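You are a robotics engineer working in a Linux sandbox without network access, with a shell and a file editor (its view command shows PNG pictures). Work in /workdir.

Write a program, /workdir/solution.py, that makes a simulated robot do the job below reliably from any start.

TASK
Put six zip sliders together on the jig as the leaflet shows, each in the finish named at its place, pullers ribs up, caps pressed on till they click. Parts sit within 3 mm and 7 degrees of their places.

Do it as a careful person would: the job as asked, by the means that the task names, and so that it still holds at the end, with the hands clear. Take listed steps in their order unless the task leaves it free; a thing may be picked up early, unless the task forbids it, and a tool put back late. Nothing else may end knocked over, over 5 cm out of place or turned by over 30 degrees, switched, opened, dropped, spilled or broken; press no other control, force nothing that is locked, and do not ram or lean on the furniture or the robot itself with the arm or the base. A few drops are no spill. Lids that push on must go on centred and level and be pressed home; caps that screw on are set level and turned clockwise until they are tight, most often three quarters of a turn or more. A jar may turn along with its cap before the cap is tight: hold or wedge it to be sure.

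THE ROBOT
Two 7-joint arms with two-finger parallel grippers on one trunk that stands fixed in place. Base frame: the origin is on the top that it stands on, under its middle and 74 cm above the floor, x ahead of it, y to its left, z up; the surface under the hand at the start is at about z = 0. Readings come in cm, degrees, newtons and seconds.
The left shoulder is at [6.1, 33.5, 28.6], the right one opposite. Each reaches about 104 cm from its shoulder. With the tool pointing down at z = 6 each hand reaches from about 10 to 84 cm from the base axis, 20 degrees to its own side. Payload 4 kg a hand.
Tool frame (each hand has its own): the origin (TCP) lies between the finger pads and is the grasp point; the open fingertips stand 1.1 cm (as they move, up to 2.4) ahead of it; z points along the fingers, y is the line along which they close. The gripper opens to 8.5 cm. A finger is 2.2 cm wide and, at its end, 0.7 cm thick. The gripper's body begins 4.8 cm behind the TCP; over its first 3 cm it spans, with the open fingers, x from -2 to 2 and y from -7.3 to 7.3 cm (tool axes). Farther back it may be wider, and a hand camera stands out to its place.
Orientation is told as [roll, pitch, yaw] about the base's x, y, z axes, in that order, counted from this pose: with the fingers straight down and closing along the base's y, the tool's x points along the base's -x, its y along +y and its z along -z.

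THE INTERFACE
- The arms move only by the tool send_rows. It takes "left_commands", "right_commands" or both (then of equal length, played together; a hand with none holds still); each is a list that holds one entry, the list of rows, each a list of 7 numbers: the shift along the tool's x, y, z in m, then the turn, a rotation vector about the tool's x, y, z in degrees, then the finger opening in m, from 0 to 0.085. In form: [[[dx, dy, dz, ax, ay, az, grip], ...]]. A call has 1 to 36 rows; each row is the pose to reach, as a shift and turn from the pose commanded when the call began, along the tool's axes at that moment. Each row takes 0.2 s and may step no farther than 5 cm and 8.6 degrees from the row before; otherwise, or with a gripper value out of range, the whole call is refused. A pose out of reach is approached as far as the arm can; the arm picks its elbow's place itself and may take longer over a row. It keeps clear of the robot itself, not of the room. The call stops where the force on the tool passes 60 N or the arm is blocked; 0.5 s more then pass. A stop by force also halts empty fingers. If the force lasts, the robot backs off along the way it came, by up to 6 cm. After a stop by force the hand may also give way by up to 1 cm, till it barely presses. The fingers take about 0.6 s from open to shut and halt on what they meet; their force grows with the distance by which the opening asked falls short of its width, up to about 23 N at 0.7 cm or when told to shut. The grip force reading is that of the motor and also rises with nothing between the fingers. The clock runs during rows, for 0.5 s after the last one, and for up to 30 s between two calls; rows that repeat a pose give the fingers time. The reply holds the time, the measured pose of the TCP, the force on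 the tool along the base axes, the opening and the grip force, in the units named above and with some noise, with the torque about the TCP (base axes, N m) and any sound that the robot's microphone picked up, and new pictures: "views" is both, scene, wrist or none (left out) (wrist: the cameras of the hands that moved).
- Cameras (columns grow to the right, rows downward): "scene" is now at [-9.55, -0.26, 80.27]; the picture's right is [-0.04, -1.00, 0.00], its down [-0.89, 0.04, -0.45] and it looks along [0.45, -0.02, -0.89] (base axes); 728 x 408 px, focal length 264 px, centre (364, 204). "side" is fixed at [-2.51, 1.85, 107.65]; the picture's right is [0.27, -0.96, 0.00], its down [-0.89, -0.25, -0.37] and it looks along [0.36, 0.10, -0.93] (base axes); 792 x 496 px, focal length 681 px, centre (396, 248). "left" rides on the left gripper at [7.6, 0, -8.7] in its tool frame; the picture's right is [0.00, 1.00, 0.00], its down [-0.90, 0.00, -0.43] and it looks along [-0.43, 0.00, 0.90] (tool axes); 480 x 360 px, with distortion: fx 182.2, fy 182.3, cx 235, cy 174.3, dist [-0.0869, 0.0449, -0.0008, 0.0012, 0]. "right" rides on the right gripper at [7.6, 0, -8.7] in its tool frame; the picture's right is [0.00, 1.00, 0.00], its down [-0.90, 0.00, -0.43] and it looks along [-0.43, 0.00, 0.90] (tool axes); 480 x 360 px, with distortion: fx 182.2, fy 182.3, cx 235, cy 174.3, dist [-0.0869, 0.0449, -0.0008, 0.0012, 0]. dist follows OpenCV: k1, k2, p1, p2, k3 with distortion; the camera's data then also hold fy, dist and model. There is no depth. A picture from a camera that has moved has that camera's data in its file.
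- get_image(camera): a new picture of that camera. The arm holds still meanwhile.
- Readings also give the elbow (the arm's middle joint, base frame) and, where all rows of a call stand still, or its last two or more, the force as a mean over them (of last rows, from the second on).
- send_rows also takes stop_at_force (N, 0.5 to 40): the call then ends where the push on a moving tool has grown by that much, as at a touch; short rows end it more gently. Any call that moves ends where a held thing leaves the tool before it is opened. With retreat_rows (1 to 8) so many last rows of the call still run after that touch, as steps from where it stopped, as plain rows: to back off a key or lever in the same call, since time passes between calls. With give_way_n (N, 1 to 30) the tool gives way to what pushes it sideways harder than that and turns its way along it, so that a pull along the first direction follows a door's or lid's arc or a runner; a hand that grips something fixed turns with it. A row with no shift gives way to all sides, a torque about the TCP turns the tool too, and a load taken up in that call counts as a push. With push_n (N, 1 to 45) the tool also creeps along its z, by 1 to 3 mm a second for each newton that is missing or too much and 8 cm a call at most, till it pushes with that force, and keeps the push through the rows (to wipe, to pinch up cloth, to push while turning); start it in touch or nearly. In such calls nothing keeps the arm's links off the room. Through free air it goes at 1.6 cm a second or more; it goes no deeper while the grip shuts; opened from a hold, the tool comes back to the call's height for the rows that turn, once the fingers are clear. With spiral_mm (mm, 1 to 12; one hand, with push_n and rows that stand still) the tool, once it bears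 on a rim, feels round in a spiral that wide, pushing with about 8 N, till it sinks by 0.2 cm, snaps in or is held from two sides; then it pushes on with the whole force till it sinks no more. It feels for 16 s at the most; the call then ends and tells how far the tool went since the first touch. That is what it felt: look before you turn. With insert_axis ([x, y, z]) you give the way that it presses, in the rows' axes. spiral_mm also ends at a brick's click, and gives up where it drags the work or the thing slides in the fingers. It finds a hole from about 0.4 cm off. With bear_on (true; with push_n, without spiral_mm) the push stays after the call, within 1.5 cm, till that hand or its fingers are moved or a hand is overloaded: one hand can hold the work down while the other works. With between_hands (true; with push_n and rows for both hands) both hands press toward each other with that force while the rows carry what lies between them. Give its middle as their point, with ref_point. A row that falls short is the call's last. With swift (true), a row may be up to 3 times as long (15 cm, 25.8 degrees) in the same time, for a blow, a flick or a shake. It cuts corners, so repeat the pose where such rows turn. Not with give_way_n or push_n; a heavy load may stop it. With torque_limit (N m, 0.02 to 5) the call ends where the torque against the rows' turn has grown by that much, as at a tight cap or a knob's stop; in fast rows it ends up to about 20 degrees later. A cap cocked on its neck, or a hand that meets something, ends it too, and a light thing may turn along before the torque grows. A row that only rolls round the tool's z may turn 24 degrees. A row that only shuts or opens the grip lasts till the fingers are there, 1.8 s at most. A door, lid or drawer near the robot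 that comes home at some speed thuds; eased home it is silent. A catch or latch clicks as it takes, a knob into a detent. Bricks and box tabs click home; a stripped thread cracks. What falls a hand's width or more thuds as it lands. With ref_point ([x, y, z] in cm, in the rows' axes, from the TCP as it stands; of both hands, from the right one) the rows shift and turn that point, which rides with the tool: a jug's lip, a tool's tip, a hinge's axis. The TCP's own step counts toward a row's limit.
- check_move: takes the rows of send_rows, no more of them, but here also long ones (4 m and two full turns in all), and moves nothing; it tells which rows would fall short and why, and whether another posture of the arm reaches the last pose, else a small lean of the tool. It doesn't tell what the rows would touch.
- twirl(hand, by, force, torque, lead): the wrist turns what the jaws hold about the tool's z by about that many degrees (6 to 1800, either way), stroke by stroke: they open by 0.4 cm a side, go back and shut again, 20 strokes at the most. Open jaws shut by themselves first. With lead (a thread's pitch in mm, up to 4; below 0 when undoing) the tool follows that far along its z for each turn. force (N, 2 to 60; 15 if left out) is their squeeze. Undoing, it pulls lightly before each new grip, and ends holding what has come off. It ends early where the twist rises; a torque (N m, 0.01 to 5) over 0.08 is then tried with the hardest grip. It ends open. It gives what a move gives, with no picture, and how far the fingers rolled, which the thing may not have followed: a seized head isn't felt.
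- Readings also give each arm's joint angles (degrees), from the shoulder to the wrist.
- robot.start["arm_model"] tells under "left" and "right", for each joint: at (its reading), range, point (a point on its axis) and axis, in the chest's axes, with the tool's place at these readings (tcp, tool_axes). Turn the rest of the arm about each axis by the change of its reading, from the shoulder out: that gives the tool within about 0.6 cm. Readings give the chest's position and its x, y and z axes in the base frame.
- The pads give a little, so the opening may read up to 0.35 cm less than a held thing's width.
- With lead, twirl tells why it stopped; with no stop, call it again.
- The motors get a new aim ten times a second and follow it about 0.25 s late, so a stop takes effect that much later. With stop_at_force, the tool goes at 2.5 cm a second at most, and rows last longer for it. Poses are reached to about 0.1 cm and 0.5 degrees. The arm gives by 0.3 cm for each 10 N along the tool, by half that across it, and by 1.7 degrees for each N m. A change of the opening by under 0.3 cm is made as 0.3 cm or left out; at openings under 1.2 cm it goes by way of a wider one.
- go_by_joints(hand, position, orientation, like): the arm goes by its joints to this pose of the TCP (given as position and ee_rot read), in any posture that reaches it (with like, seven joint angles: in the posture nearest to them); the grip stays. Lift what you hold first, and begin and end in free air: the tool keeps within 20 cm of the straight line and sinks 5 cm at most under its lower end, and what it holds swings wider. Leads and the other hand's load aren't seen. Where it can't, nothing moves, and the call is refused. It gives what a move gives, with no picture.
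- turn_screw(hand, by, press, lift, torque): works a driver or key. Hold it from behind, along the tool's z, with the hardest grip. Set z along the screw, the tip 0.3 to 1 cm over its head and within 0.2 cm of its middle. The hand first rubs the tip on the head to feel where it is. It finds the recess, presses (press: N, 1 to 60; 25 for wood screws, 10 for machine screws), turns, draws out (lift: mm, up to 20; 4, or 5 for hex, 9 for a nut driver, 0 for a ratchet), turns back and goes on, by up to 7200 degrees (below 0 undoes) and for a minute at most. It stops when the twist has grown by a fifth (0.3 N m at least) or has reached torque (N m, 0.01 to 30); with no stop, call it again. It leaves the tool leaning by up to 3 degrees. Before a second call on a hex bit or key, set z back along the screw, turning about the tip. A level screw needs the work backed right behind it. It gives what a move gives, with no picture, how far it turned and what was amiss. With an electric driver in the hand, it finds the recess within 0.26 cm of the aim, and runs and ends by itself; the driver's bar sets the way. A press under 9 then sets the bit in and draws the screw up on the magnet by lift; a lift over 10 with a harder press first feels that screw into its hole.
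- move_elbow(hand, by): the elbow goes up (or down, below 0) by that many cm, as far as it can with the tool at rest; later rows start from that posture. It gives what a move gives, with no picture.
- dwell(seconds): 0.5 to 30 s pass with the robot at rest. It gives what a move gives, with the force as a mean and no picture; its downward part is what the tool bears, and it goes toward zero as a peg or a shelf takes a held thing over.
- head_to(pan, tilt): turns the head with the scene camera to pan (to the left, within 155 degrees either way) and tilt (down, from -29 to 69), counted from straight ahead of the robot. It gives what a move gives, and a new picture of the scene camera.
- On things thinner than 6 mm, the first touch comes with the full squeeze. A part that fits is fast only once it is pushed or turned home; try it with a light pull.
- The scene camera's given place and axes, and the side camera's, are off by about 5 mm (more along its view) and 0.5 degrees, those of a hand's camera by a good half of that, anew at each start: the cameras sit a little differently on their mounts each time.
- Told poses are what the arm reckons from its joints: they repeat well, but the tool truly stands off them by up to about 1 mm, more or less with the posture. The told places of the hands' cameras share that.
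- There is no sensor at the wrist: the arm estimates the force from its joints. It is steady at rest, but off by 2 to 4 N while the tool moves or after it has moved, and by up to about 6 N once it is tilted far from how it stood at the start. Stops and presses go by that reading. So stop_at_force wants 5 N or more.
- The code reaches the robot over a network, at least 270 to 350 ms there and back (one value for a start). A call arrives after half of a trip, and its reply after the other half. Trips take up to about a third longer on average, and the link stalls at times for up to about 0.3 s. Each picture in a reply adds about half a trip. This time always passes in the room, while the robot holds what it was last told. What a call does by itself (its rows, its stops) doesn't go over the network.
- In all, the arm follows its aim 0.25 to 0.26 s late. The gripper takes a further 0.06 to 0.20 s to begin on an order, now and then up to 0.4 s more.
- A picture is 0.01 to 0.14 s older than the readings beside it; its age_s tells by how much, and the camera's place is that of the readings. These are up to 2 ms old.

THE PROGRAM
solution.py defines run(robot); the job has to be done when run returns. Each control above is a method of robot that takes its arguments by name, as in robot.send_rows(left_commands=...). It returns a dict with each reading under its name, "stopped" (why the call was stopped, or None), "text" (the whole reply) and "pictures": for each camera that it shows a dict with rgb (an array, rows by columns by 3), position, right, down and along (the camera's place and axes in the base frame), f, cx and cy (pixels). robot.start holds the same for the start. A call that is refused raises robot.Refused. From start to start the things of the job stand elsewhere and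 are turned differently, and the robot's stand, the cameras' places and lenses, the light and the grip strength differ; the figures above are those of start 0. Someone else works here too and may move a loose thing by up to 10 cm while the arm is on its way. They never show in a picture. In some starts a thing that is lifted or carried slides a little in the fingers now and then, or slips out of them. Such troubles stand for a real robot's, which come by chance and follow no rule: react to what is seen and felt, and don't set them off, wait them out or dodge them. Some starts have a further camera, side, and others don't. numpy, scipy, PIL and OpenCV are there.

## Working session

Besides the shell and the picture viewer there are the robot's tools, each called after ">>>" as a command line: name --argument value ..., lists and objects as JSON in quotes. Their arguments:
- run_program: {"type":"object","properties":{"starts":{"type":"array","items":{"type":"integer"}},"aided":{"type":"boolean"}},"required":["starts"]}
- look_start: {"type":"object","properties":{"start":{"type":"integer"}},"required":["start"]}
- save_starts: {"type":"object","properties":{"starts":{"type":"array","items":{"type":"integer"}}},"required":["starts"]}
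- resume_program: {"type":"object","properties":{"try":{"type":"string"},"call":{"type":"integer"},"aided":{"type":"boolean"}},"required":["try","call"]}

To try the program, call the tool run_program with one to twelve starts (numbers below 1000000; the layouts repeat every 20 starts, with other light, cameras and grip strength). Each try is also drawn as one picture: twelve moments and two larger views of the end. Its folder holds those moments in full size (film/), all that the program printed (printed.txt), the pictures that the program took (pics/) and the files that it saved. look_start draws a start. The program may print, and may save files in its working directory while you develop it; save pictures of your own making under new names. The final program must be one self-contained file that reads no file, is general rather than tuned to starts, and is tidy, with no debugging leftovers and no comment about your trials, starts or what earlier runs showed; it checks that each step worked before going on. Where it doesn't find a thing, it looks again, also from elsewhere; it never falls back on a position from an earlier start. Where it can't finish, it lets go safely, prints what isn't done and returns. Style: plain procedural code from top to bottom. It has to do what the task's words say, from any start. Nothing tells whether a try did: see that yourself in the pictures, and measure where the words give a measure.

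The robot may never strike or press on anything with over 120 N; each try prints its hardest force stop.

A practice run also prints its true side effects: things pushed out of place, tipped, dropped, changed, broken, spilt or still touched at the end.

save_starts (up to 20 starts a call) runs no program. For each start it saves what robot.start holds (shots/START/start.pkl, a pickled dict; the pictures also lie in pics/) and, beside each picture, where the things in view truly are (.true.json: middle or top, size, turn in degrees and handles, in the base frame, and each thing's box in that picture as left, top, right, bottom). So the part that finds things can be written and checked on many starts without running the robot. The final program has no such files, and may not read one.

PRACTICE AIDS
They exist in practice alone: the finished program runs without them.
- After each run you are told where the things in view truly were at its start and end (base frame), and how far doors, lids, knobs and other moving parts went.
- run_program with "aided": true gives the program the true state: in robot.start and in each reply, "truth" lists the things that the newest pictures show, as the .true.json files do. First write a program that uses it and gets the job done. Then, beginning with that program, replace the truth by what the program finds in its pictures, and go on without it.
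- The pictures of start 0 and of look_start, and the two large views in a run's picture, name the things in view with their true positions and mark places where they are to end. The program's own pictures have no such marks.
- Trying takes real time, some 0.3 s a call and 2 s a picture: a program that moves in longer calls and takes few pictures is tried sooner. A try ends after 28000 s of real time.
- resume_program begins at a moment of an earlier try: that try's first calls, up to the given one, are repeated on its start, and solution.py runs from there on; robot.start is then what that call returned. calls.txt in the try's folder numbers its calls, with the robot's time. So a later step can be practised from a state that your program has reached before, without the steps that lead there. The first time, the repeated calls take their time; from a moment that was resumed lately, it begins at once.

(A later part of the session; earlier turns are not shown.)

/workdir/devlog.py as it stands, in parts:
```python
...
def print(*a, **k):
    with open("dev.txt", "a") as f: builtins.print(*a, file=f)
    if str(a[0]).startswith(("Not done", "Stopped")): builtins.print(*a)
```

```bash
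cd /workdir; cat src/a_head.py src/e_move.py src/z_run.py; cat devlog.py; cat rep.sh; cat ed.py
```

```text
"""Puts six zip sliders together on the jig, in the order that the leaflet shows.

Lengths are in cm and angles in degrees. A pose is a 4 x 4 matrix in the base frame.
The jig's frame lies on its plate, at the holders' stops, with x along the holders.
The board's frame is where the jig's was at first; the plate can slide on the board.
A part's frame lies on its underside, with x the way it points on the jig.
"""
import math
from contextlib import suppress
from itertools import permutations, product
from types import SimpleNamespace

import cv2
import numpy as np
from scipy import ndimage
from scipy.spatial.transform import Rotation

HANDS = ("left", "right")
DOWN = np.diag([-1.0, 1.0, -1.0])
CAMERA_AT = np.array([7.6, 0.0, -8.7])
CAMERA_AXES = np.array([[0.0, 1.0, 0.0], [-0.9031, 0.0, -0.4294], [-0.4294, 0.0, 0.9031]]).T

BOARD_TOP, RAIL_TOP, PLATE_TOP = 0.9, 1.8, 1.9
BOARD = (-11.75, 17.2, -32.95, 32.95)
PLATE = (-8.95, 4.35, -17.05, 17.05)
RAILS = [(x - 0.28, x + 0.28, -14.9, 14.9) for x in (10.45, 13.85)]
HOLDER_YS = 5.6 * (2.5 - np.arange(6))
KINDS = ("body", "puller", "cap")
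SEAT = {"body": (-1.75, 0.0, 0.0), "puller": (0.875, 0.0, 1.1), "cap": (-1.99, 0.0, 1.1)}
LABEL_X, LANE_X, RACK_X, WALL_Y = -8.05, -5.6, 11.9, -66.5
CELL = 0.05
TIME_ALLOWED = 5400


# ---------------------------------------------------------------- geometry

def frame(position=(0, 0, 0), axes=np.eye(3)):
    pose = np.eye(4)
    pose[:3, :3], pose[:3, 3] = axes, position
    return pose


def turn(x=0.0, y=0.0, z=0.0):
    return Rotation.from_rotvec([x, y, z], degrees=True).as_matrix()


def apply(pose, points):
    return np.asarray(points, float) @ pose[:3, :3].T + pose[:3, 3]


def undo(pose, points):
    return (np.asarray(points, float) - pose[:3, 3]) @ pose[:3, :3]


def apply_all(poses, points):
    return poses[:, None, :3, 3] + points @ poses[:, :3, :3].transpose(0, 2, 1)


def shifted(pose, x=0.0, y=0.0, z=0.0):
    return frame((x, y, z)) @ pose


def unit(vectors):
    return vectors / np.maximum(np.linalg.norm(vectors, axis=-1, keepdims=True), 1e-9)


def wrap(angle):
    return (angle + 180.0) % 360.0 - 180.0


def heading(vector):
    return np.degrees(np.arctan2(vector[1], vector[0]))


def angle_between(a, b):
    return np.degrees(np.arccos(np.clip(np.dot(unit(np.asarray(a)), unit(np.asarray(b))), -1, 1)))


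def apart(a, b):
    """Distance between two points, seen from above."""
    return np.hypot(a[0] - b[0], a[1] - b[1])


def box_corners(xs, ys, zs):
    return np.array(list(product(xs, ys, zs)), float)


# ---------------------------------------------------------------- shapes

def rect(x0, x1, y0, y1):
    return np.array([(x0, y0), (x1, y0), (x1, y1), (x0, y1)], float)


def mirrored(half):
    half = np.array(half, float)
    return np.vstack([half * (1, -1), half[::-1]])


def along_line(a, b, spacing):
    count = max(1, round(np.linalg.norm(b - a) / spacing))
    return a + (np.arange(count)[:, None] + 0.5) / count * (b - a)


def inside(shape, points):
    cells = ((points - shape.low) / CELL).astype(int)
    return shape.filled.take(np.ravel_multi_index(tuple(np.moveaxis(cells, -1, 0)), shape.filled.shape, mode="clip"))


def solid(slabs, spacing=0.2):
    """A shape made of slabs (bottom, top, outline, holes...): its voxels and points along its edges."""
    blocks = [np.array([(x, y, z) for x, y in outline for z in (z0, z1)]) for z0, z1, outline, *_ in slabs]
    corners = np.vstack(blocks)
    low, high = corners.min(0), corners.max(0)
    shape = SimpleNamespace(low=low - 4 * CELL, middle=(low + high) / 2, size=high - low, blocks=blocks)
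    shape.filled = np.zeros(np.ceil(shape.size / CELL + 8).astype(int), bool)
    edges = []
    for z0, z1, *rings in slabs:
        layer = np.zeros(4 * np.array(shape.filled.shape[:2]), np.uint8)
        cv2.fillPoly(layer, [np.round((ring - shape.low[:2])[:, ::-1] / CELL * 4).astype(np.int32) for ring in rings], 1)
        first, last = np.round((np.array([z0, z1]) - shape.low[2]) / CELL).astype(int)
        shape.filled[layer[2::4, 2::4] > 0, first:last] = True
        for ring in rings:
            for before, a, b in zip(np.roll(ring, 1, 0), ring, np.roll(ring, -1, 0)):
                edges += [(np.append(a, z), np.append(b, z)) for z in (z0, z1)]
                if angle_between(a - before, b - a) > 60:
                    edges.append((np.append(a, z0), np.append(a, z1)))
    points, tangents = [], []
    for a, b in edges:
        line, tangent = along_line(a, b, spacing), unit(b - a)
        across = np.array([1.0, 0, 0]) if tangent[2] else np.cross(tangent, (0, 0, 1))
        around = [0.06 * (i * across + j * np.cross(tangent, across)) for i, j in product((-1, 1), repeat=2)]
        real = inside(shape, line[:, None] + around).sum(1) % 2 == 1
        points += list(line[real])
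        tangents += [(b - a) / len(line)] * real.sum()
    shape.points, shape.tangents = np.array(points), np.array(tangents)
    return shape


def holder_slabs(y):
    return [(0.33, 0.77, rect(-2.25, 0.0, y - 0.6, y + 0.6)), (0.0, 0.77, rect(0.0, 2.2, y - 0.74, y + 0.74)),
            (0.0, 1.1, rect(2.2, 3.6, y - 1.2, y + 1.2)),
            (1.1, 1.55, rect(2.2, 3.6, y - 1.2, y - 1.0)), (1.1, 1.55, rect(2.2, 3.6, y + 1.0, y + 1.2))]


BODY_OUTLINE = mirrored([(-1.7, 0.68), (-1.3, 1.04), (-0.9, 1.17), (-0.5, 1.12), (-0.1, 1.0), (0.3, 0.87), (1.7, 0.86)])
PULLER_OUTLINE = mirrored([(-3.0, 0.85), (2.4, 0.85), (2.75, 0.77), (3.0, 0.46)])
PULLER_WINDOW = rect(-2.73, -1.6, -0.595, 0.595)
CAP_OUTLINE = rect(-1.0, 1.0, -0.41, 0.41)
SHAPES = {
    "body": solid([(0.0, 0.27, BODY_OUTLINE), (0.84, 1.1, BODY_OUTLINE), (0.27, 0.84, rect(-1.62, -0.7, -0.31, 0.31)),
                   (0.27, 0.84, rect(0.31, 1.7, 0.72, 0.86)), (0.27, 0.84, rect(0.31, 1.7, -0.86, -0.72)),
                   (1.1, 1.6, rect(-1.08, -0.56, -0.245, 0.245)), (1.1, 1.6, rect(0.085, 0.605, -0.245, 0.245))]),
    "puller": solid([(0.0, 0.28, PULLER_OUTLINE, PULLER_WINDOW, rect(2.33, 2.56, -0.34, 0.34))]),
    "cap": solid([(0.65, 0.8, CAP_OUTLINE), (0.41, 0.65, CAP_OUTLINE, rect(-0.86, 0.86, -0.27, 0.27))]
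                 + [(0.0, 0.41, rect(*xs, *ys)) for xs in ((-1.0, -0.31), (0.31, 1.0)) for ys in ((-0.41, -0.27), (0.27, 0.41))]
                 + [(0.0, 0.41, rect(*xs, -0.3, 0.3)) for xs in ((-1.0, -0.86), (0.86, 1.0))], 0.15),
}
HOLDERS = solid([slab for y in (-5.6, 0, 5.6) for slab in holder_slabs(y)], 0.25)
JIG = solid([(-1.0, 0.0, rect(*PLATE))] + [slab for y in HOLDER_YS for slab in holder_slabs(y)], 0.35)


def tip_depth(opening):
    """How far the fingertips stand ahead of the TCP."""
    return np.sqrt(5.7 ** 2 - (opening / 2 - 0.63) ** 2) - 3.285


def wire(paths, spacing):
    """A shape that is only lines, and hides nothing."""
    lines = [along_line(a, b, spacing) for path in map(np.array, paths) for a, b in zip(path, path[1:])]
    return SimpleNamespace(points=np.vstack(lines), tangents=np.vstack([np.gradient(line, axis=0) for line in lines]),
                           middle=np.zeros(3), low=np.zeros(3), filled=np.zeros((1, 1, 1), bool))


OPEN_PADS = wire([np.array(path) * (1, side, 1) for side in (1, -1) for path in (
    [(-1.09, 4.26, -1.4), (-1.09, 4.26, 1.08), (0.85, 4.26, 1.08), (0.85, 5.07, 1.08), (0.85, 5.07, 0.4)],
    [(0.85, 4.56, 1.08), (0.85, 4.56, -2.41), (0.85, 5.07, -2.41)])], 0.15)
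LEAFLET = wire([[(23.3, -21, 5.7), (19.2, -21, -1.2), (19.2, 21, -1.2), (23.3, 21, 5.7)]], 0.4)


# ---------------------------------------------------------------- moving the arms

CLEAR_HEIGHT = 5.2
PLAIN_POSTURE = [-19, 17, 0, 105, 0, 58, 0]
HAND_BALLS = np.array([(0, 0, z, 4.6) for z in (-9.5, -14, -19, -25, -31)] + [(7.6, 0, -9.5, 2.8), (6, 0, -13.5, 2.8)]
                      + [(x, side * y, z, radius) for side in (-1, 1)
                         for x, y, z, radius in ((0, 1.5, 0, 1.6), (0, 4.2, -2, 1.6), (0, 5.2, -5.5, 2.1), (4, 2, -17.5, 4))])


def hand_at(position, yaw, pitch=0.0):
    """A tool pose: fingers down, turned by yaw, with the camera's side raised by pitch."""
    return frame(position, turn(z=yaw) @ turn(y=pitch) @ DOWN)


def tool_pose(job, hand):
    axes = Rotation.from_euler("xyz", job.now[hand + "_ee_rot"], degrees=True).as_matrix() @ DOWN
    return frame(job.now[hand + "_position"], axes)


def yaw_and_lean(pose):
    axis = np.cross([0, 0, -1], pose[:3, 2])
    lean = unit(axis) * angle_between(pose[:3, 2], (0, 0, -1))
    return heading((turn(*-lean) @ pose[:3, :3] @ DOWN)[:, 0]), lean


def wrist_rolls(job, hand, poses):
    """How far the wrist is rolled from the middle of its range at each pose."""
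    x, z = poses[:, :3, 0], poses[:, :3, 2]
    out = poses[:, :3, 3] - 31 * z - job.shoulder[hand]
    return wrap(heading((x + z * x[:, 2:] / (1 - z[:, 2:])).T) - heading(out.T))


def room(job, hand, poses):
    """Least clearance at each pose: from the robot's columns, the leaflet, the wall, the ends of the arm's reach,
    and the postures with the upper arm upright, in which the shoulder's joints wind up."""
    centres, radii = apply_all(poses, HAND_BALLS[:, :3]), HAND_BALLS[:, 3]
    wrist = (poses[:, :3, 3] - 31 * poses[:, :3, 2] - job.shoulder[hand]).T
    reach, outward = np.linalg.norm(wrist, axis=0), np.sign(job.shoulder[hand][1]) * poses[:, 1, 3]
    upright = np.hypot(np.hypot(*wrist[:2]) - 6.5, wrist[2] - 41.6) - 31.4
    gaps = [reach - 25.0, 71.5 - reach, upright, 30 + outward, 57 - outward, (centres[..., 1] - radii - job.wall - 2).min(1)]
    for (x, y, _), radius in [(shoulder, 5.5) for shoulder in job.shoulder.values()] + [((0, 0, 0), 8.0)]:
        gaps.append((np.hypot(centres[..., 0] - x, centres[..., 1] - y) - radii - radius).min(1))
    if job.leaflet is not None:
        x, y, z = np.moveaxis(undo(job.leaflet, centres), -1, 0)
        gaps.append((np.maximum.reduce([0.858 * (19.1 - x) + 0.513 * (z + 1.2), np.abs(y) - 22, z - 26]) - radii).min(1))
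        gaps.append((26 - x).min(1))
    return np.min(gaps, axis=0)


def strain(job, hand, poses):
    """How awkward each pose is for an arm: about 0 if easy, over 100 if it can't be done."""
    rolls, gaps = np.abs(wrist_rolls(job, hand, poses)), room(job, hand, poses)
    leans = np.degrees(np.arccos(np.clip(-poses[:, 2, 2], -1, 1)))
    return (leans / 12 + (rolls / 100) ** 3 + np.maximum(2.5 - gaps, 0)
            + 100 * (gaps < 0.5) + 100 * (rolls > 140))


def path(job, hand, goals, step=4.5):
    """Poses, one for each row, through the goals; the hand turns the way that its wrist has room for."""
    at, joints = job.aim[hand], job.now[hand + "_joint angles"]
    felt = job.roll_sign[hand] * (joints[4] + joints[6])
    roll = felt + wrap(wrist_rolls(job, hand, at[None])[0] - felt)
    poses = []
    for goal in goals:
        (yaw, lean), (goal_yaw, goal_lean) = yaw_and_lean(at), yaw_and_lean(goal)
        by, goal_roll = wrap(goal_yaw - yaw), wrist_rolls(job, hand, goal[None])[0]
        if abs(by) > 30:
            by = goal_roll - roll + wrap(by - goal_roll + roll)
        roll += by + wrap(goal_roll - roll - by)
        shift = goal[:3, 3] - at[:3, 3]
        count = math.ceil(max(np.linalg.norm(shift) / step, (abs(by) + np.linalg.norm(goal_lean - lean)) / 7.5) - 1e-3)
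        for share in np.linspace(0, 1, max(count, 1) + 1)[1:]:
            axes = turn(*(lean + share * (goal_lean - lean))) @ turn(z=yaw + share * by) @ DOWN
            poses.append(frame(at[:3, 3] + share * shift, axes))
        at = goal
    return poses


def elbow_path(job, hand, poses):
    """Where the elbow goes as the arm follows these poses with the least turning of its joints."""
    arm, angles, elbows = job.arm[hand], np.array(job.now[hand + "_joint angles"]), []
    for goal in np.repeat(poses, 2, axis=0):
        link, joints = frame(job.chest), []
        for point, axis, by in zip(np.array(arm["point"]), np.array(arm["axis"]), angles - arm["at"]):
            joints.append((apply(link, point), link[:3, :3] @ axis))
            link = link @ frame(point, turn(*(axis * by))) @ frame(-point)
        tool, (points, axes) = link @ frame(arm["tcp"], np.transpose(arm["tool_axes"])), np.transpose(joints, (1, 0, 2))
        miss = [*(goal - tool)[:3, 3], *Rotation.from_matrix(goal[:3, :3] @ tool[:3, :3].T).as_rotvec()]
        angles = angles + np.degrees(np.linalg.pinv(np.hstack([np.cross(axes, tool[:3, 3] - points), axes]).T, 1e-3) @ miss)
        elbows.append(points[3])
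    return np.array(elbows[1::2])


def raise_elbow(job, hand):
    print("  elbow", hand, job.now[hand + "_joint angles"], job.now[hand + "_elbow"])  #dev
    with suppress(job.robot.Refused):
        job.now = job.robot.move_elbow(hand=hand, by=25)
        log_call(job, hand, job.aim[hand])  #dev
    print("  elbow now", job.now[hand + "_joint angles"], job.now[hand + "_elbow"])  #dev


def rows_clear_of_wall(job, hand, poses):
    """How many of these poses the arm can follow before its elbow swings out near the wall on the right."""
    if hand == "left" or len(poses) < 4:
        return len(poses)
    near = elbow_path(job, hand, poses)[:, 1] < min(job.wall + 9, job.now["right_elbow"][1] - 1)
    return near.argmax() if near.any() else len(poses)


def move(job, hand, goals=(), opening=None, hold=0, step=4.5, touching=False, **options):
    """Takes a hand through the goals; gives False if it was stopped on the way.

    A hand that ends up touching nothing is then taken to be where it reads, which corrects its next move.
    """
    if opening is not None:
        job.opening[hand] = opening
    poses = path(job, hand, goals, step) or [job.aim[hand]]
    poses += poses[-1:] * hold
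    while poses:
        count = rows_clear_of_wall(job, hand, poses[:22])
        if count < min(len(poses), 3):
            raise_elbow(job, hand)
            count = max(rows_clear_of_wall(job, hand, poses[:22]), 2)
        now, poses = poses[:count], poses[count:]
        rows = [[*pose[:3, 3] / 100, *Rotation.from_matrix(pose[:3, :3]).as_rotvec(degrees=True), job.opening[hand] / 100]
                for pose in np.linalg.inv(job.aim[hand]) @ np.array(now)]
        extras = {name: value for name, value in options.items() if name != "views" or not poses}
        job.now = job.robot.send_rows(**{hand + "_commands": [np.array(rows).tolist()]}, **extras)
        job.rows = np.array(now, np.float32)  #dev
        log_call(job, hand, now[-1])  #dev
        job.clicked = "snap" in job.now["text"] or (job.clicked and "pop" not in job.now["text"])
        short = np.abs(tool_pose(job, hand) - now[-1])
        stopped = bool(job.now["stopped"]) or ("out of reach" in job.now["text"] and (short[:3, 3].max() > 0.4 or short[:3, :3].max() > 0.05))
        job.aim[hand] = now[-1] if (poses or touching) and not stopped else tool_pose(job, hand)
        if stopped:
            return False
    return True


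def raised(job, hand, pose):
    """The pose, lifted if need be till the fingers and what they hold pass over everything on the table."""
    points = box_corners((-1.1, 1.1), (-2.5, 2.5), [2.4])
< truncated lines 322-332 >
...op in stops for end in (last, first)]
    ways += [[frame(stop, first[:3, :3]), frame(stop, last[:3, :3])] for stop in stops]
    need, gaps = min(0.8, *room(job, hand, np.array([first, last]))) - 0.05, []
    for way in ways:
        gaps.append(room(job, hand, np.array([first] + path(job, hand, [first, *way, last]))).min())
        if gaps[-1] > need:
            break
    return [first, *ways[np.argmax(gaps)], last, goal]


def wound_up(job, hand):
    joints = job.now[hand + "_joint angles"]
    return joints[1] < 0 or abs(joints[2]) > 55


def park(job, hand):
    """Takes a hand out of the other's way, and its arm to a plain posture."""
    side = np.sign(job.shoulder[hand][1])
    place, yaw = (42, side * 45, 22), wrap(180 + side * 20)

    def away():
        return np.linalg.norm(job.aim[hand][:3, 3] - place) > 3

    for _ in range(2):
        if away():
            move(job, hand, route(job, hand, hand_at(place, yaw)))
    if away():
        move(job, hand, [shifted(job.aim[hand], z=8)])
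    if away() or wound_up(job, hand):
        print("  by joints", hand, job.now[hand + "_joint angles"])  #dev
        with suppress(job.robot.Refused):
            job.now = job.robot.go_by_joints(hand=hand, position=list(map(float, place)), orientation=[0, 0, float(yaw)], like=PLAIN_POSTURE)
            log_call(job, hand, hand_at(place, yaw))  #dev
            job.aim[hand] = tool_pose(job, hand)


def travel(job, hand, goal, opening=None, **options):
    """Takes a hand to a pose in free air, with the other one out of its way."""
    park(job, HANDS[hand == "left"])
    clear = raised(job, hand, job.aim[hand])
    if clear[2, 3] > job.aim[hand][2, 3] + 1.0 and (opening not in (None, job.opening[hand]) or wound_up(job, hand)):
        move(job, hand, [clear])
    if wound_up(job, hand):
        raise_elbow(job, hand)
    if wound_up(job, hand) and job.held is None:
        park(job, hand)
    return move(job, hand, route(job, hand, goal), opening, **options)


def width(job, hand):
    return job.now[hand + "_grip_width"]


def photograph(job, hand, goal=None, opening=None):
    """A view from a pose of the hand, or from where it is."""
    if goal is None or not travel(job, hand, goal, opening, hold=3, views="wrist"):
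        move(job, hand, hold=2, views="wrist")
    log_picture(job, hand)  #dev
    return make_view(job.now["pictures"][hand], tool_pose(job, hand), job.mount[hand], width(job, hand))


def lookouts(job, hand, point, height, slant):
    """Three poses from which the camera sees a point from three sides, and how awkward they are."""
    across, sets = unit(np.cross((0, 0, 1), point - job.shoulder[hand])), []
    slants = np.pad(np.vstack([(0, 0), 0.3 * COMPASS, 0.6 * COMPASS]), ((0, 0), (0, 1)))
    for lean, yaw in product((0, 12, 24, 36), range(0, 360, 20)):
        axes = turn(*(across * lean)) @ turn(z=yaw) @ DOWN
        above = raised(job, hand, frame(point + (0, 0, height) - axes @ CAMERA_AT, axes))
        sets.append(np.tile(above, (len(slants), 3, 1, 1)))
        sets[-1][..., :3, 3] += height * (slants[:, None] + np.array([(0.07, -0.33, 0), (0.07, 0.33, 0), (-0.44, 0, 0)]) @ turn(z=yaw).T)
    poses, lens = np.reshape(sets, (-1, 4, 4)), job.lens[hand]
    around = apply_all(np.linalg.inv(poses), point + box_corners((-1.7, 0, 1.7), (-1.7, 0, 1.7), [0]))
    costs = strain(job, hand, poses) + 30 * (sample(lens.free, project(lens, around)) < 0.9).mean(1)
    costs += 0.004 * np.abs(wrist_rolls(job, hand, poses) - wrist_rolls(job, hand, job.aim[hand][None]))
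    costs = costs.reshape(len(sets), -1, 3).mean(2) + 8 * np.linalg.norm(slants - slant, axis=1)
    return poses.reshape(-1, 3, 4, 4)[costs.argmin()], costs.min()


def survey_poses(job, hand):
    side = np.sign(job.shoulder[hand][1])
    stations = ((39, 41, 21, 0), (31, 39, 11, 80), (29, 15, 14, 50), (18, 9, 11, 30), (42, 21, 19, -10))
    return [hand_at((x, side * y, z), 180 + side * yaw) for x, y, z, yaw in stations]


def survey(job):
    """Views of the whole table."""
    return [photograph(job, hand, pose, 8.5) for hand in HANDS for pose in survey_poses(job, hand)]


def follow_jig(job, views, point):
    """Checks in close views of a point on the jig that it stands where it did, and finds it anew if not."""
    found = fit_jig(job.jig, views)
    print("  jig share", np.round(found.shares, 2)) if np.mean(found.shares) < 0.55 else None  #dev
    pose = found.pose if np.mean(found.shares) > 0.42 else find_jig(survey(job))
    if pose is not None and (apart(apply(pose, undo(job.jig, point)), point) > 0.4 or angle_between(pose[:3, 0], job.jig[:3, 0]) > 2):
        note_jig(job, pose)


def look_at(job, point, hand=None, height=14.5, slant=0.0):
    """Three views of a point, by the given hand or else the one that does it best; fewer if there is no room for them."""
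    point = np.array([point[0], point[1], job.rest[cells_of(job, np.array(point))] + 0.8])
    x, y, _ = undo(job.jig, point)
    hand = hand or HANDS[int(y < -15.5 * (x > 7))]
    choices = [(*lookouts(job, side, point, above, slant), side, above) for side in HANDS for above in {height, 14.5}]
    poses, _, hand, _ = min(choices, key=lambda choice: choice[1] + 4 * (choice[2] != hand) + 6 * (choice[3] != height))
    poses = [pose for pose in poses if room(job, hand, pose[None])[0] > 0.2]
    job.look = SimpleNamespace(hand=hand, views=[photograph(job, hand, pose, 8.5) for pose in poses])
    if poses and -8 < x < 5 and abs(y) < 18:
        follow_jig(job, job.look.views, point)
    return job.look.views


# ---------------------------------------------------------------- the job

def begin(robot):
    job = SimpleNamespace(robot=robot, now=robot.start, jig=None, board=None, leaflet=None, held=None, fresh=None, look=None,
                          parts=[], places=[], false=[], examined=[], failed_grips=[], rounds=0, clicked=False,
                          arm=robot.start["arm_model"], chest=robot.start["chest position"], wall=WALL_Y + 8.5,
                          aim={}, opening={}, shoulder={}, roll_sign={}, mount={}, lens={})
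    for hand in HANDS:
        arm = job.arm[hand]
        job.aim[hand], job.opening[hand] = tool_pose(job, hand), 8.5
        job.shoulder[hand] = np.add(arm["point"][1], job.chest)
        job.roll_sign[hand] = -np.sign(np.dot(arm["axis"][6], arm["tool_axes"][2]))
    return job


def get_bearings(job):
    """Calibrates the hands' cameras, finds the jig and reads its labels; gives the views taken, or None."""
    for hand in HANDS:
        move(job, hand, [shifted(job.aim[hand], z=3)])
        park(job, hand)
    views = []
    for hand in HANDS:
        shots = []
        for pose in survey_poses(job, hand):
            travel(job, hand, pose, hold=3)
            move(job, hand, views="wrist")
            log_picture(job, hand)  #dev
            shots.append((job.now["pictures"][hand], tool_pose(job, hand)))
        job.mount[hand] = find_mount([picture for picture, _ in shots[:4]])
        job.lens[hand] = make_view(shots[0][0], np.eye(4), job.mount[hand], 8.5)
        views += [make_view(picture, tool, job.mount[hand], 8.5) for picture, tool in shots]
    job.jig = find_jig(views)
    if job.jig is None:
        views += survey(job)
        job.jig = find_jig(views)
    if job.jig is None:
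        return None
    job.board, job.leaflet, job.wall = job.jig, find_leaflet(job.jig, views), job.jig[1, 3] + WALL_Y
    note_supports(job)
    for ys in (HOLDER_YS[:3], HOLDER_YS[3:]):
        hand = HANDS[int(apply(job.jig, (0, ys[1], 0))[1] > 0)]
        close = [photograph(job, hand, job.jig @ hand_at((-9, ys[1] + y, 8), 180)) for y in (2.5, -2.5)]
        for y in ys:
            finish, lead = read_label(job.jig, close, y)
            if lead < 0.15:
                closer = look_at(job, apply(job.jig, (LABEL_X, y, 0)))
                finish, lead = max([(finish, lead), *(read_label(job.jig, [view], y) for view in closer)], key=lambda reading: reading[1])
            job.places.append(SimpleNamespace(y=y, holder=job.jig @ frame((0, y, 0)), finish=finish, parts={},
                                              tries=dict.fromkeys(KINDS, 0), cap_failures=0, hand=None))
    return views


def assemble(job):
    views = get_bearings(job)
    if views is None:
        return
    take_stock(job, views)
    log_stock(job)  #dev
    steps = [(places, kind) for places in (job.places[:1], job.places[1:]) for kind in KINDS]
    while job.now["time"] < TIME_ALLOWED:
        todo = [(number, place, kind) for number, (places, kind) in enumerate(steps) for place in places
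                if len(place.parts) == KINDS.index(kind) and place.tries[kind] < MOST_TRIES]
        if not todo:
            return
        _, place, kind = min(todo, key=lambda step: (step[0], step[1].tries[step[2]] // TRIES_IN_A_ROW))
        place.tries[kind], job.clicked = place.tries[kind] + 1, False
        work_on(job, place, kind)


def withdraw(job):
    """Puts down whatever is still held, and takes both hands clear."""
    for hand in HANDS:
        if job.held is not None and job.opening[hand] == 0 and width(job, hand) > 0.2:
            move(job, hand, [shifted(job.aim[hand], z=-held_pose(job, hand)[2, 3])], step=0.5, stop_at_force=6)
            let_go(job, hand, width(job, hand) + 1.0)
    for hand in HANDS:
        park(job, hand)


def run(robot):
    job = begin(robot)
    try:
        assemble(job)
    except Exception as trouble:
        print("Stopped early:", repr(trouble))
        __import__("traceback").print_exc(file=__import__("sys").stdout)  #dev
    log_dump(job)  #dev
    withdraw(job)
    if not job.places:
        print("Not done: the jig wasn't found.")
    for number, place in enumerate(job.places, 1):
        for kind in KINDS:
            if kind not in place.parts:
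                print(f"Not done: the {place.finish} {kind} at place {number} from the left.")


import pickle, time
LOG, STATES, ARM = [], [], []
def _r(v, n=2): return np.round(np.asarray(v, float), n).tolist()
def _truth(job, kind, p):
    T = [t for t in job.now.get("truth") or [] if kind in t["name"] and apart(t["centre"], p) < 3]
    if not T: return ""
    t = min(T, key=lambda t: apart(t["centre"], p))
    return "T[%s %s y%d t%d]" % (t["name"][0], _r(np.subtract(t["centre"], p)), wrap(t["yaw"] + 90), t["tilt"])
def _pose(kind, pose): return "%s y%.0f t%.0f" % (_r(apply(pose, SHAPES[kind].middle)), heading(pose[:, 0]), angle_between(pose[:3, 2], (0, 0, 1)))
def log_call(job, hand, aim):
    job.calls = getattr(job, "calls", 0) + 1
    t = job.now["text"]
    if job.now["stopped"] or "out of reach" in t or "leant" in t:
        print("  !! call", job.calls, hand, job.now[hand + "_position"], "aim", _r(aim[:3, 3], 1), str(job.now["stopped"])[:70], [l[:120] for l in t.split("\n") if "out of reach" in l or "leant" in l])
    elif "heard" in t or "snap" in t:
        print("  !! call", job.calls, [l[:120] for l in t.split("\n") if "heard" in l or "snap" in l])
    ARM.append((job.calls, hand, tool_pose(job, hand), job.now[hand + "_joint angles"], job.now[hand + "_elbow"], getattr(job, "rows", None))); job.rows = None
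def log_picture(job, hand):
    LOG.append({})
    with open("log.pkl", "ab" if len(LOG) > 1 else "wb") as f:
        pickle.dump(dict(tag="c%d" % job.calls, hand=hand, tool=tool_pose(job, hand), width=width(job, hand), cam=job.now["pictures"][hand], truth=job.now.get("truth")), f)
def log_found(job, tag, spot, f):
    print(" ", tag, "p%d" % (len(LOG) - 1), _r(spot[:2], 1), f and "%s %s %s %s s%.1f tr%.1f %s %s %s" % (f.finish, f.kind, _pose(f.kind, f.pose), "flat" if f.flat else "LEAN", f.score, f.trust, _r(f.shares), _r(f.colour, 1) + ([] if np.isnan(f.ribs) else ["ribs", round(float(f.ribs), 1)]), _truth(job, f.kind, apply(f.pose, SHAPES[f.kind].middle))))
def log_state(job, hand, tag, part):
    r = job.now
    print("  " + tag, "c%d" % job.calls, r[hand + "_position"], "F", r[hand + "_contact_force"], "w", width(job, hand), "SNAP" if "snap" in r["text"] else "")
def log_seat(job, place, f):
    rel = np.linalg.inv(seat_of(place, f.kind)) @ f.pose
    print("  seat p%d" % (len(LOG) - 1), f.kind, _r(rel[:3, 3]), _r(Rotation.from_matrix(rel[:3, :3]).as_rotvec(degrees=True), 1), "s%.1f" % f.score, _r(f.shares), _truth(job, f.kind, apply(f.pose, SHAPES[f.kind].middle)))
def log_hand(job, hand, part, pose, f):
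    rel = np.linalg.inv(pose) @ f.pose
    LOG[-1]["held"] = (part.kind, pose)
    print("  in hand p%d" % (len(LOG) - 1), _r(rel[:3, 3]), _r(Rotation.from_matrix(rel[:3, :3]).as_rotvec(degrees=True), 1), "s%.1f" % f.score, _r(f.shares), _truth(job, part.kind, apply(pose, SHAPES[part.kind].middle)))
def log_plan(job, part, plan, place):
    job.mark = job.calls
    STATES.append((job.calls, pickle.dumps({k: v for k, v in vars(job).items() if k not in ("robot", "now", "look", "lens", "rest", "ground", "fresh", "arm")})))
    print("PLAN t%d c%d" % (job.now["time"], job.calls), [p is place for p in job.places].index(True), part.finish, part.kind, *[part.ribs] * (part.kind == "puller" and part.ribs != "up"), _pose(part.kind, part.pose), plan and "%s w%.1f o%.1f cost %.1f lean %.0f %s" % (plan.hand, plan.width, plan.opening, plan.cost, angle_between(plan.pose[:3, 2], (0, 0, -1)),
          "FIT" if plan.stop is None else "stop " + _pose(part.kind, plan.stop @ np.linalg.inv(plan.grip))))
def log_stock(job):
    print("jig", _r(job.jig[:3, 3]), "leaflet", _r(undo(job.jig, job.leaflet[:3, 3]), 1), [p.finish[0] for p in job.places], "t", job.now["time"], "missing", missing(job), len(job.parts))
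def log_dump(job):
    print("END t", job.now["time"], "calls", job.calls, "pictures", len(LOG), "cpu %.0f" % time.process_time(), "MB", __import__("resource").getrusage(0).ru_maxrss // 1000)
    pickle.dump(dict(tag="job", jig=job.jig, mount=job.mount, shoulder=job.shoulder, states=STATES, arm=ARM, model=job.robot.start.get("arm_model")), open("log.pkl", "ab"))
import builtins
def print(*a, **k):
    with open("dev.txt", "a") as f: builtins.print(*a, file=f)
    if str(a[0]).startswith(("Not done", "Stopped")): builtins.print(*a)
#!/bin/bash
date
for r in runs/$1*; do f=$r/dev.txt; echo "== ${r#runs/} $(grep END $f) snaps $(grep -c 'heard: snap' $f) drops $(grep -c 'left the tool' $f) lost $(grep -c '^lost' $f) plans $(grep -c '^PLAN' $f) pecks $(grep -c 'set (-0.42' $f) nudges $(grep -c nudged $f)"; grep -E "Not done|pull 0.30|unpressed|JIG|Stopped|by joints|force|blocked" $f | cut -c1-160; done
def sub(path, old, new, count=1):
    s=open(path).read(); assert s.count(old)>=1, (path, old); open(path,'w').write(s.replace(old,new,count))
def cut(path, start, end=None):
    s=open(path).read(); i=s.index(start); j=s.index(end,i) if end else len(s); return s[i:j]
def swap(path, start, end, new): sub(path, cut(path,start,end), new)
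A,B,C,D,E,F,G,H,Z=['/workdir/src/'+f+'.py' for f in 'a_head b_see c_find d_parts e_move f_stock g_plan h_work z_run'.split()]
```

```bash
cd /workdir; grep -n -E "press|pull|set \(|SNAP|snap|click" runs/036_start212/dev.txt | cut -c1-200
```

```text
11:  examine p28 [42.6, 16.3] silver puller [44.54, 16.63, 1.91] y2 t0 flat s11.5 tr2.7 [0.72, 0.69, 0.77] [0.0, 0.3, 'ribs', 3.7] 
13:  examine p34 [42.8, 11.3] gold puller [44.54, 11.16, 1.91] y-4 t0 flat s8.7 tr2.1 [0.65, 0.76, 0.62] [1.5, -0.3, 'ribs', 3.9] 
15:  examine p40 [46.6, 6.1] black puller [44.53, 6.23, 1.93] y1 t0 flat s9.3 tr2.5 [0.67, 0.7, 0.57] [0.0, -0.7, 'ribs', 5.3] 
16:  examine p43 [43.0, 0.7] gold puller [44.46, 0.91, 1.94] y-1 t0 flat s7.1 tr1.7 [0.57, 0.53, 0.59] [1.3, -0.1, 'ribs', 2.5] 
17:  examine p46 [42.6, -4.1] silver puller [44.53, -4.07, 1.88] y3 t0 flat s11.4 tr2.5 [0.66, 0.63, 0.65] [0.0, 0.4, 'ribs', 2.3] 
18:  examine p49 [43.6, -10.3] black puller [44.54, -9.52, 1.9] y-2 t0 flat s10.0 tr2.6 [0.67, 0.67, 0.64] [0.0, -0.9, 'ribs', 2.4] 
45:PLAN t408 c133 0 gold puller [44.54, 11.16, 1.91] y-4 t0 left w1.7 o3.3 cost 6.5 lean 15 FIT
50:  seat p94 puller [-0.04, -0.07, -0.0] [-0.5, 3.4, -0.1] s11.0 [0.74, 0.63, 0.69] 
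56:  seat p97 puller [-0.04, -0.03, 0.11] [1.4, 2.7, -0.2] s8.3 [0.68, 0.54, 0.53] 
59:  set (0, 0) 0.19 c167 [30.7, 17.51, 5.81] F [-0.6, 0.2, 2.9] w 0.93 
60:  press 0.10: 0.22 c172 [30.8, 17.53, 6.43] F [-0.7, 0.2, 7.3] w 0.0 
61:  press 0.45: 0.21 c173 [30.81, 17.56, 6.4] F [-1.4, -1.3, 12.4] w 0.0 
62:  !! call 174 ['heard: snap']
63:  press 0.70: 0.15 c174 [30.8, 17.58, 6.33] F [-1.9, -3.0, 14.6] w 0.0 SNAP
64:  press 0.95: 0.16 c175 [30.8, 17.58, 6.32] F [-2.5, -4.6, 19.5] w 0.0 
65:  press 1.20: 0.17 c176 [30.8, 17.59, 6.32] F [-3.1, -5.8, 22.9] w 0.0 
66:  press 1.50: 0.17 c177 [30.8, 17.59, 6.31] F [-3.8, -7.7, 28.2] w 0.0 
67:  pull 0.30: 0.03 c182 [30.77, 17.54, 5.86] F [0.6, 3.9, -2.4] w 0.93 
69:  pull 0.45: 0.43 c183 [30.79, 17.47, 6.26] F [0.1, 1.4, -0.2] w 0.93 
70:  press 0.10: 0.24 c188 [30.76, 17.52, 6.45] F [-1.8, -2.3, 7.1] w 0.0 
71:  press 0.45: 0.23 c189 [30.76, 17.53, 6.42] F [-2.3, -3.0, 11.7] w 0.0 
72:  press 0.70: 0.23 c190 [30.77, 17.54, 6.41] F [-2.9, -4.0, 15.2] w 0.0 
73:  !! call 191 ['heard: snap']
74:  press 0.95: 0.15 c191 [30.77, 17.53, 6.31] F [-4.0, -6.3, 19.3] w 0.0 SNAP
75:  press 1.20: 0.16 c192 [30.77, 17.53, 6.31] F [-4.1, -6.7, 21.9] w 0.0 
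76:  press 1.50: 0.16 c193 [30.77, 17.54, 6.3] F [-4.9, -8.5, 27.0] w 0.0 
147:PLAN t870 c328 1 black puller [44.53, 6.23, 1.93] y1 t0 left w1.7 o3.3 cost 6.6 lean 15 FIT
154:  seat p145 puller [0.09, -0.01, -0.0] [0.1, 1.0, -0.1] s9.1 [0.6, 0.64, 0.48] 
157:PLAN t920 c349 2 silver puller [44.54, 16.63, 1.91] y2 t0 left w1.7 o3.3 cost 6.6 lean 15 FIT
162:  seat p149 puller [0.02, -0.01, -0.0] [-0.3, 0.0, -0.5] s8.9 [0.61, 0.57, 0.53] 
165:PLAN t959 c367 3 black puller [44.54, -9.52, 1.9] y-2 t0 left w1.7 o3.3 cost 6.7 lean 15 FIT
170:  seat p153 puller [0.05, 0.01, 0.0] [-0.9, 0.5, -0.8] s9.5 [0.66, 0.58, 0.59] 
173:PLAN t997 c385 4 silver puller [44.53, -4.07, 1.88] y3 t0 left w1.7 o3.3 cost 8.6 lean 15 FIT
180:  seat p160 puller [0.06, -0.02, -0.0] [0.2, 0.2, -0.3] s9.2 [0.63, 0.6, 0.56] 
183:PLAN t1043 c406 5 gold puller [44.46, 0.91, 1.94] y-1 t0 left w1.7 o3.3 cost 6.6 lean 15 FIT
188:  seat p164 puller [0.11, 0.01, -0.0] [0.8, 1.5, -1.1] s11.2 [0.77, 0.7, 0.68] 
194:  seat p167 puller [0.06, -0.04, 0.05] [-0.3, 1.7, -0.6] s5.6 [0.58, 0.41, 0.36] 
197:  set (0, 0) 0.48 c440 [30.78, 11.87, 6.09] F [-1.4, 0.2, 7.1] w 0.93 
198:  set (0.2, 0) 0.59 c444 [30.99, 11.87, 6.2] F [-0.9, -1.7, 9.6] w 0.93 
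199:  set (-0.2, 0) 0.16 c448 [30.63, 11.95, 5.77] F [-0.5, 0.2, 2.3] w 0.93 
200:  press 0.10: 0.21 c453 [30.79, 11.93, 6.42] F [-0.6, -0.2, 6.1] w 0.0 
201:  press 0.45: 0.20 c454 [30.81, 11.96, 6.39] F [-1.5, -2.2, 13.3] w 0.0 
202:  !! call 455 ['heard: snap']
203:  press 0.70: 0.13 c455 [30.79, 11.95, 6.31] F [-2.2, -3.3, 15.6] w 0.0 SNAP
213:  seat p175 puller [0.0, 0.04, 0.06] [-0.8, 1.1, 0.6] s8.6 [0.65, 0.52, 0.61] 
216:  set (0, 0) 0.51 c485 [30.75, 6.39, 6.09] F [-0.2, -1.0, 8.9] w 0.93 
217:  set (0.2, 0) 0.59 c489 [30.93, 6.38, 6.17] F [-2.3, -1.0, 10.4] w 0.93 
218:  set (-0.2, 0) 0.59 c493 [30.59, 6.45, 6.17] F [-1.7, -2.2, 10.9] w 0.93 
219:  set (0, 0.15) 0.56 c497 [30.76, 6.48, 6.14] F [-1.5, -2.8, 10.8] w 0.93 
220:  set (0, -0.15) 0.60 c501 [30.76, 6.19, 6.18] F [-1.4, -1.8, 10.9] w 0.93 
221:  set (0.42, 0) 0.60 c505 [31.19, 6.29, 6.18] F [-1.5, -1.7, 10.1] w 0.93 
222:  set (-0.42, 0) 0.58 c509 [30.37, 6.45, 6.16] F [-1.5, -2.7, 12.9] w 0.93 
228:  seat p182 puller [0.01, 0.01, 0.07] [-0.9, 1.2, 1.3] s8.0 [0.63, 0.51, 0.61] 
234:  set (0, 0) 0.14 c535 [30.71, 6.4, 5.75] F [-0.8, 0.9, 3.9] w 0.93 
235:  press 0.10: 0.18 c540 [30.75, 6.38, 6.39] F [-1.0, -1.3, 6.8] w 0.0 
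236:  press 0.45: 0.17 c541 [30.77, 6.4, 6.36] F [-1.9, -3.0, 12.8] w 0.0 
237:  !! call 542 ['heard: snap']
238:  press 0.70: 0.11 c542 [30.76, 6.37, 6.29] F [-2.8, -4.4, 17.7] w 0.0 SNAP
239:  press 0.95: 0.12 c543 [30.76, 6.37, 6.28] F [-3.5, -5.4, 21.8] w 0.0 
240:  press 1.20: 0.13 c544 [30.76, 6.37, 6.28] F [-4.2, -6.6, 25.9] w 0.0 
241:  press 1.50: 0.13 c545 [30.76, 6.38, 6.27] F [-5.2, -8.2, 32.0] w 0.0 
242:  pull 0.30: 0.08 c550 [30.76, 6.38, 5.91] F [-0.3, -0.3, -4.6] w 0.93 
243:  pull 0.45: 0.11 c551 [30.75, 6.41, 5.94] F [0.2, 2.2, -11.0] w 0.93 
244:  pull 0.60: 0.14 c552 [30.73, 6.39, 5.97] F [0.2, 2.4, -14.8] w 0.93 
246:  pull 0.75: 0.64 c553 [30.73, 6.32, 6.47] F [1.1, 0.7, -0.3] w 0.93 
247:  !! call 555 ['heard: snap']
248:  press 0.10: 0.22 c558 [30.81, 6.43, 6.43] F [-0.6, -1.4, 5.9] w 0.0 
249:  press 0.45: 0.23 c559 [30.81, 6.45, 6.42] F [-1.5, -3.0, 11.7] w 0.0 
250:  press 0.70: 0.22 c560 [30.82, 6.46, 6.4] F [-2.4, -4.7, 17.8] w 0.0 
251:  press 0.95: 0.24 c561 [30.83, 6.47, 6.4] F [-3.1, -5.8, 21.9] w 0.0 
252:  press 1.20: 0.24 c562 [30.85, 6.47, 6.39] F [-3.8, -6.0, 27.4] w 0.0 
253:  press 1.50: 0.24 c563 [30.85, 6.48, 6.38] F [-4.8, -7.5, 33.4] w 0.0 
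258:  seat p190 puller [0.02, 0.05, 0.0] [0.2, 0.8, 1.0] s5.8 [0.58, 0.53, 0.47] 
261:  set (0, 0) 0.45 c581 [30.72, 0.87, 6.1] F [-2.2, -2.1, 7.7] w 0.93 
262:  press 0.10: 0.21 c586 [30.78, 0.84, 6.42] F [-1.1, -0.9, 6.4] w 0.0 
263:  press 0.45: 0.20 c587 [30.79, 0.86, 6.39] F [-2.1, -2.1, 12.7] w 0.0 
264:  !! call 588 ['heard: snap']
265:  press 0.70: 0.12 c588 [30.78, 0.84, 6.3] F [-2.7, -3.8, 16.6] w 0.0 SNAP
271:  seat p207 puller [0.1, 0.03, 0.06] [-0.7, 1.5, 1.0] s8.8 [0.63, 0.59, 0.62] 
274:  set (0, 0) 0.47 c620 [30.69, -4.79, 6.03] F [-0.5, -1.5, 9.9] w 0.93 
275:  press 0.10: 0.18 c625 [30.77, -4.7, 6.39] F [1.5, 0.7, 6.1] w 0.0 
276:  !! call 626 ['heard: snap']
277:  press 0.45: 0.08 c626 [30.82, -4.68, 6.27] F [-0.4, -0.7, 11.4] w 0.0 SNAP
282:  seat p211 puller [0.11, -0.06, 0.05] [-1.0, 1.3, -0.0] s8.2 [0.75, 0.78, 0.52] 
285:  set (0, 0) 0.35 c644 [30.79, -10.33, 5.97] F [-1.6, -1.0, 10.7] w 0.93 
286:  press 0.10: 0.15 c649 [30.79, -10.24, 6.36] F [-0.4, 1.2, 7.5] w 0.0 
287:  !! call 650 ['heard: snap']
288:  press 0.45: 0.06 c650 [30.8, -10.25, 6.25] F [-1.4, 0.6, 12.9] w 0.0 SNAP
```

```bash
cd /workdir; cat > t70.py <<'E'
import glob,re,numpy as np
rows=[]
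for f in sorted(glob.glob('runs/03[2-6]_*/dev.txt')):
    seq=[];pre=False;lines=open(f).read().split('\n')
    for i,l in enumerate(lines):
        m=re.match(r'  press ([\d.]+): (-?[\d.]+) c(\d+) \[.*?\] F \[(.*?)\] w \S+ ?(SNAP)?',l)
        if m:
            d,h=float(m[1]),float(m[2])
            if d==0.1:
                seq=[];rows.append((f.split('/')[1],int(m[3]),seq,[x for x in lines[i-3:i] if 'heard' in x]))
            seq.append((d,h,bool(m[5]),float(m[4].split(',')[2])))
drops=[];nd=[]
for run,c,seq,pre in rows:
    k=[i for i,s in enumerate(seq) if s[2]]
    if k and k[0]>0:
        i=k[0];drops.append((seq[i-1][1]-seq[i][1],seq[i][1],seq[i-1][1],seq[0][1]-seq[i][1]))
        if seq[i-1][1]-seq[i][1]<0.065 or seq[i][1]>0.12: print(run,c,[(s[1],'S') if s[2] else s[1] for s in seq])
    else: print('**',run,c,pre,[(s[1],'S') if s[2] else s[1] for s in seq])
    for a,b in zip(seq,seq[1:]):
        if not b[2]: nd.append(a[1]-b[1])
d=np.array(drops);print(len(d))
for j,n in enumerate(['drop','after','before','total']): print(n,np.round(np.percentile(d[:,j],[0,1,5,25,50,75,95,99,100]),2))
print('nosnap drop',np.round(np.percentile(nd,[0,1,5,25,50,75,95,99,100]),2))
E
python t70.py
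```

```text
** 034_start163 429 [] [0.24, 0.22, 0.23, 0.21, 0.21, 0.22]
** 034_start163 495 [] [0.26, 0.23, 0.22, 0.22, 0.22, 0.23]
** 034_start163 534 [] [0.24, 0.23, 0.23, 0.25, 0.24, 0.26]
** 034_start163 605 [] [0.24, 0.22, 0.22, 0.21, 0.21, 0.22]
** 034_start163 644 [] [0.22, 0.2, 0.22, 0.22, 0.22, 0.23]
034_start164 167 [0.07, 0.06, 0.02, (-0.04, 'S')]
034_start164 438 [0.22, 0.21, (0.13, 'S')]
034_start166 604 [0.21, (0.14, 'S'), 0.14, 0.15, 0.15, 0.16]
034_start166 622 [0.2, (0.13, 'S')]
034_start172 369 [0.11, 0.1, 0.09, (0.04, 'S')]
035_start183 423 [0.13, 0.12, 0.11, (0.08, 'S')]
035_start184 165 [0.13, 0.12, (0.06, 'S')]
035_start191 529 [0.11, 0.07, (0.01, 'S')]
035_start193 149 [0.13, 0.12, (0.06, 'S')]
** 036_start200 584 [] [0.23, 0.23, 0.24, 0.24, 0.25, 0.26]
036_start207 454 [0.14, (0.1, 'S'), 0.04]
036_start209 523 [0.14, 0.1, (0.05, 'S')]
036_start212 172 [0.22, 0.21, (0.15, 'S'), 0.16, 0.17, 0.17]
036_start212 188 [0.24, 0.23, 0.23, (0.15, 'S'), 0.16, 0.16]
036_start212 453 [0.21, 0.2, (0.13, 'S')]
036_start212 540 [0.18, 0.17, (0.11, 'S'), 0.12, 0.13, 0.13]
** 036_start212 558 ["  !! call 553 ['heard: pop']", "  !! call 555 ['heard: snap']"] [0.22, 0.23, 0.22, 0.24, 0.24, 0.24]
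036_start214 495 [0.15, 0.12, (0.07, 'S')]
036_start219 462 [0.12, 0.09, (0.03, 'S')]
036_start237 408 [0.09, 0.08, (0.02, 'S')]
217
drop [0.03 0.05 0.06 0.08 0.09 0.1  0.13 0.14 0.14]
after [-0.04 -0.03 -0.02  0.02  0.03  0.05  0.1   0.14  0.15]
before [0.02 0.05 0.07 0.11 0.13 0.14 0.18 0.21 0.23]
total [0.04 0.07 0.08 0.09 0.11 0.12 0.13 0.14 0.15]
nosnap drop [-0.02 -0.02 -0.01  0.    0.01  0.02  0.03  0.04  0.06]
```

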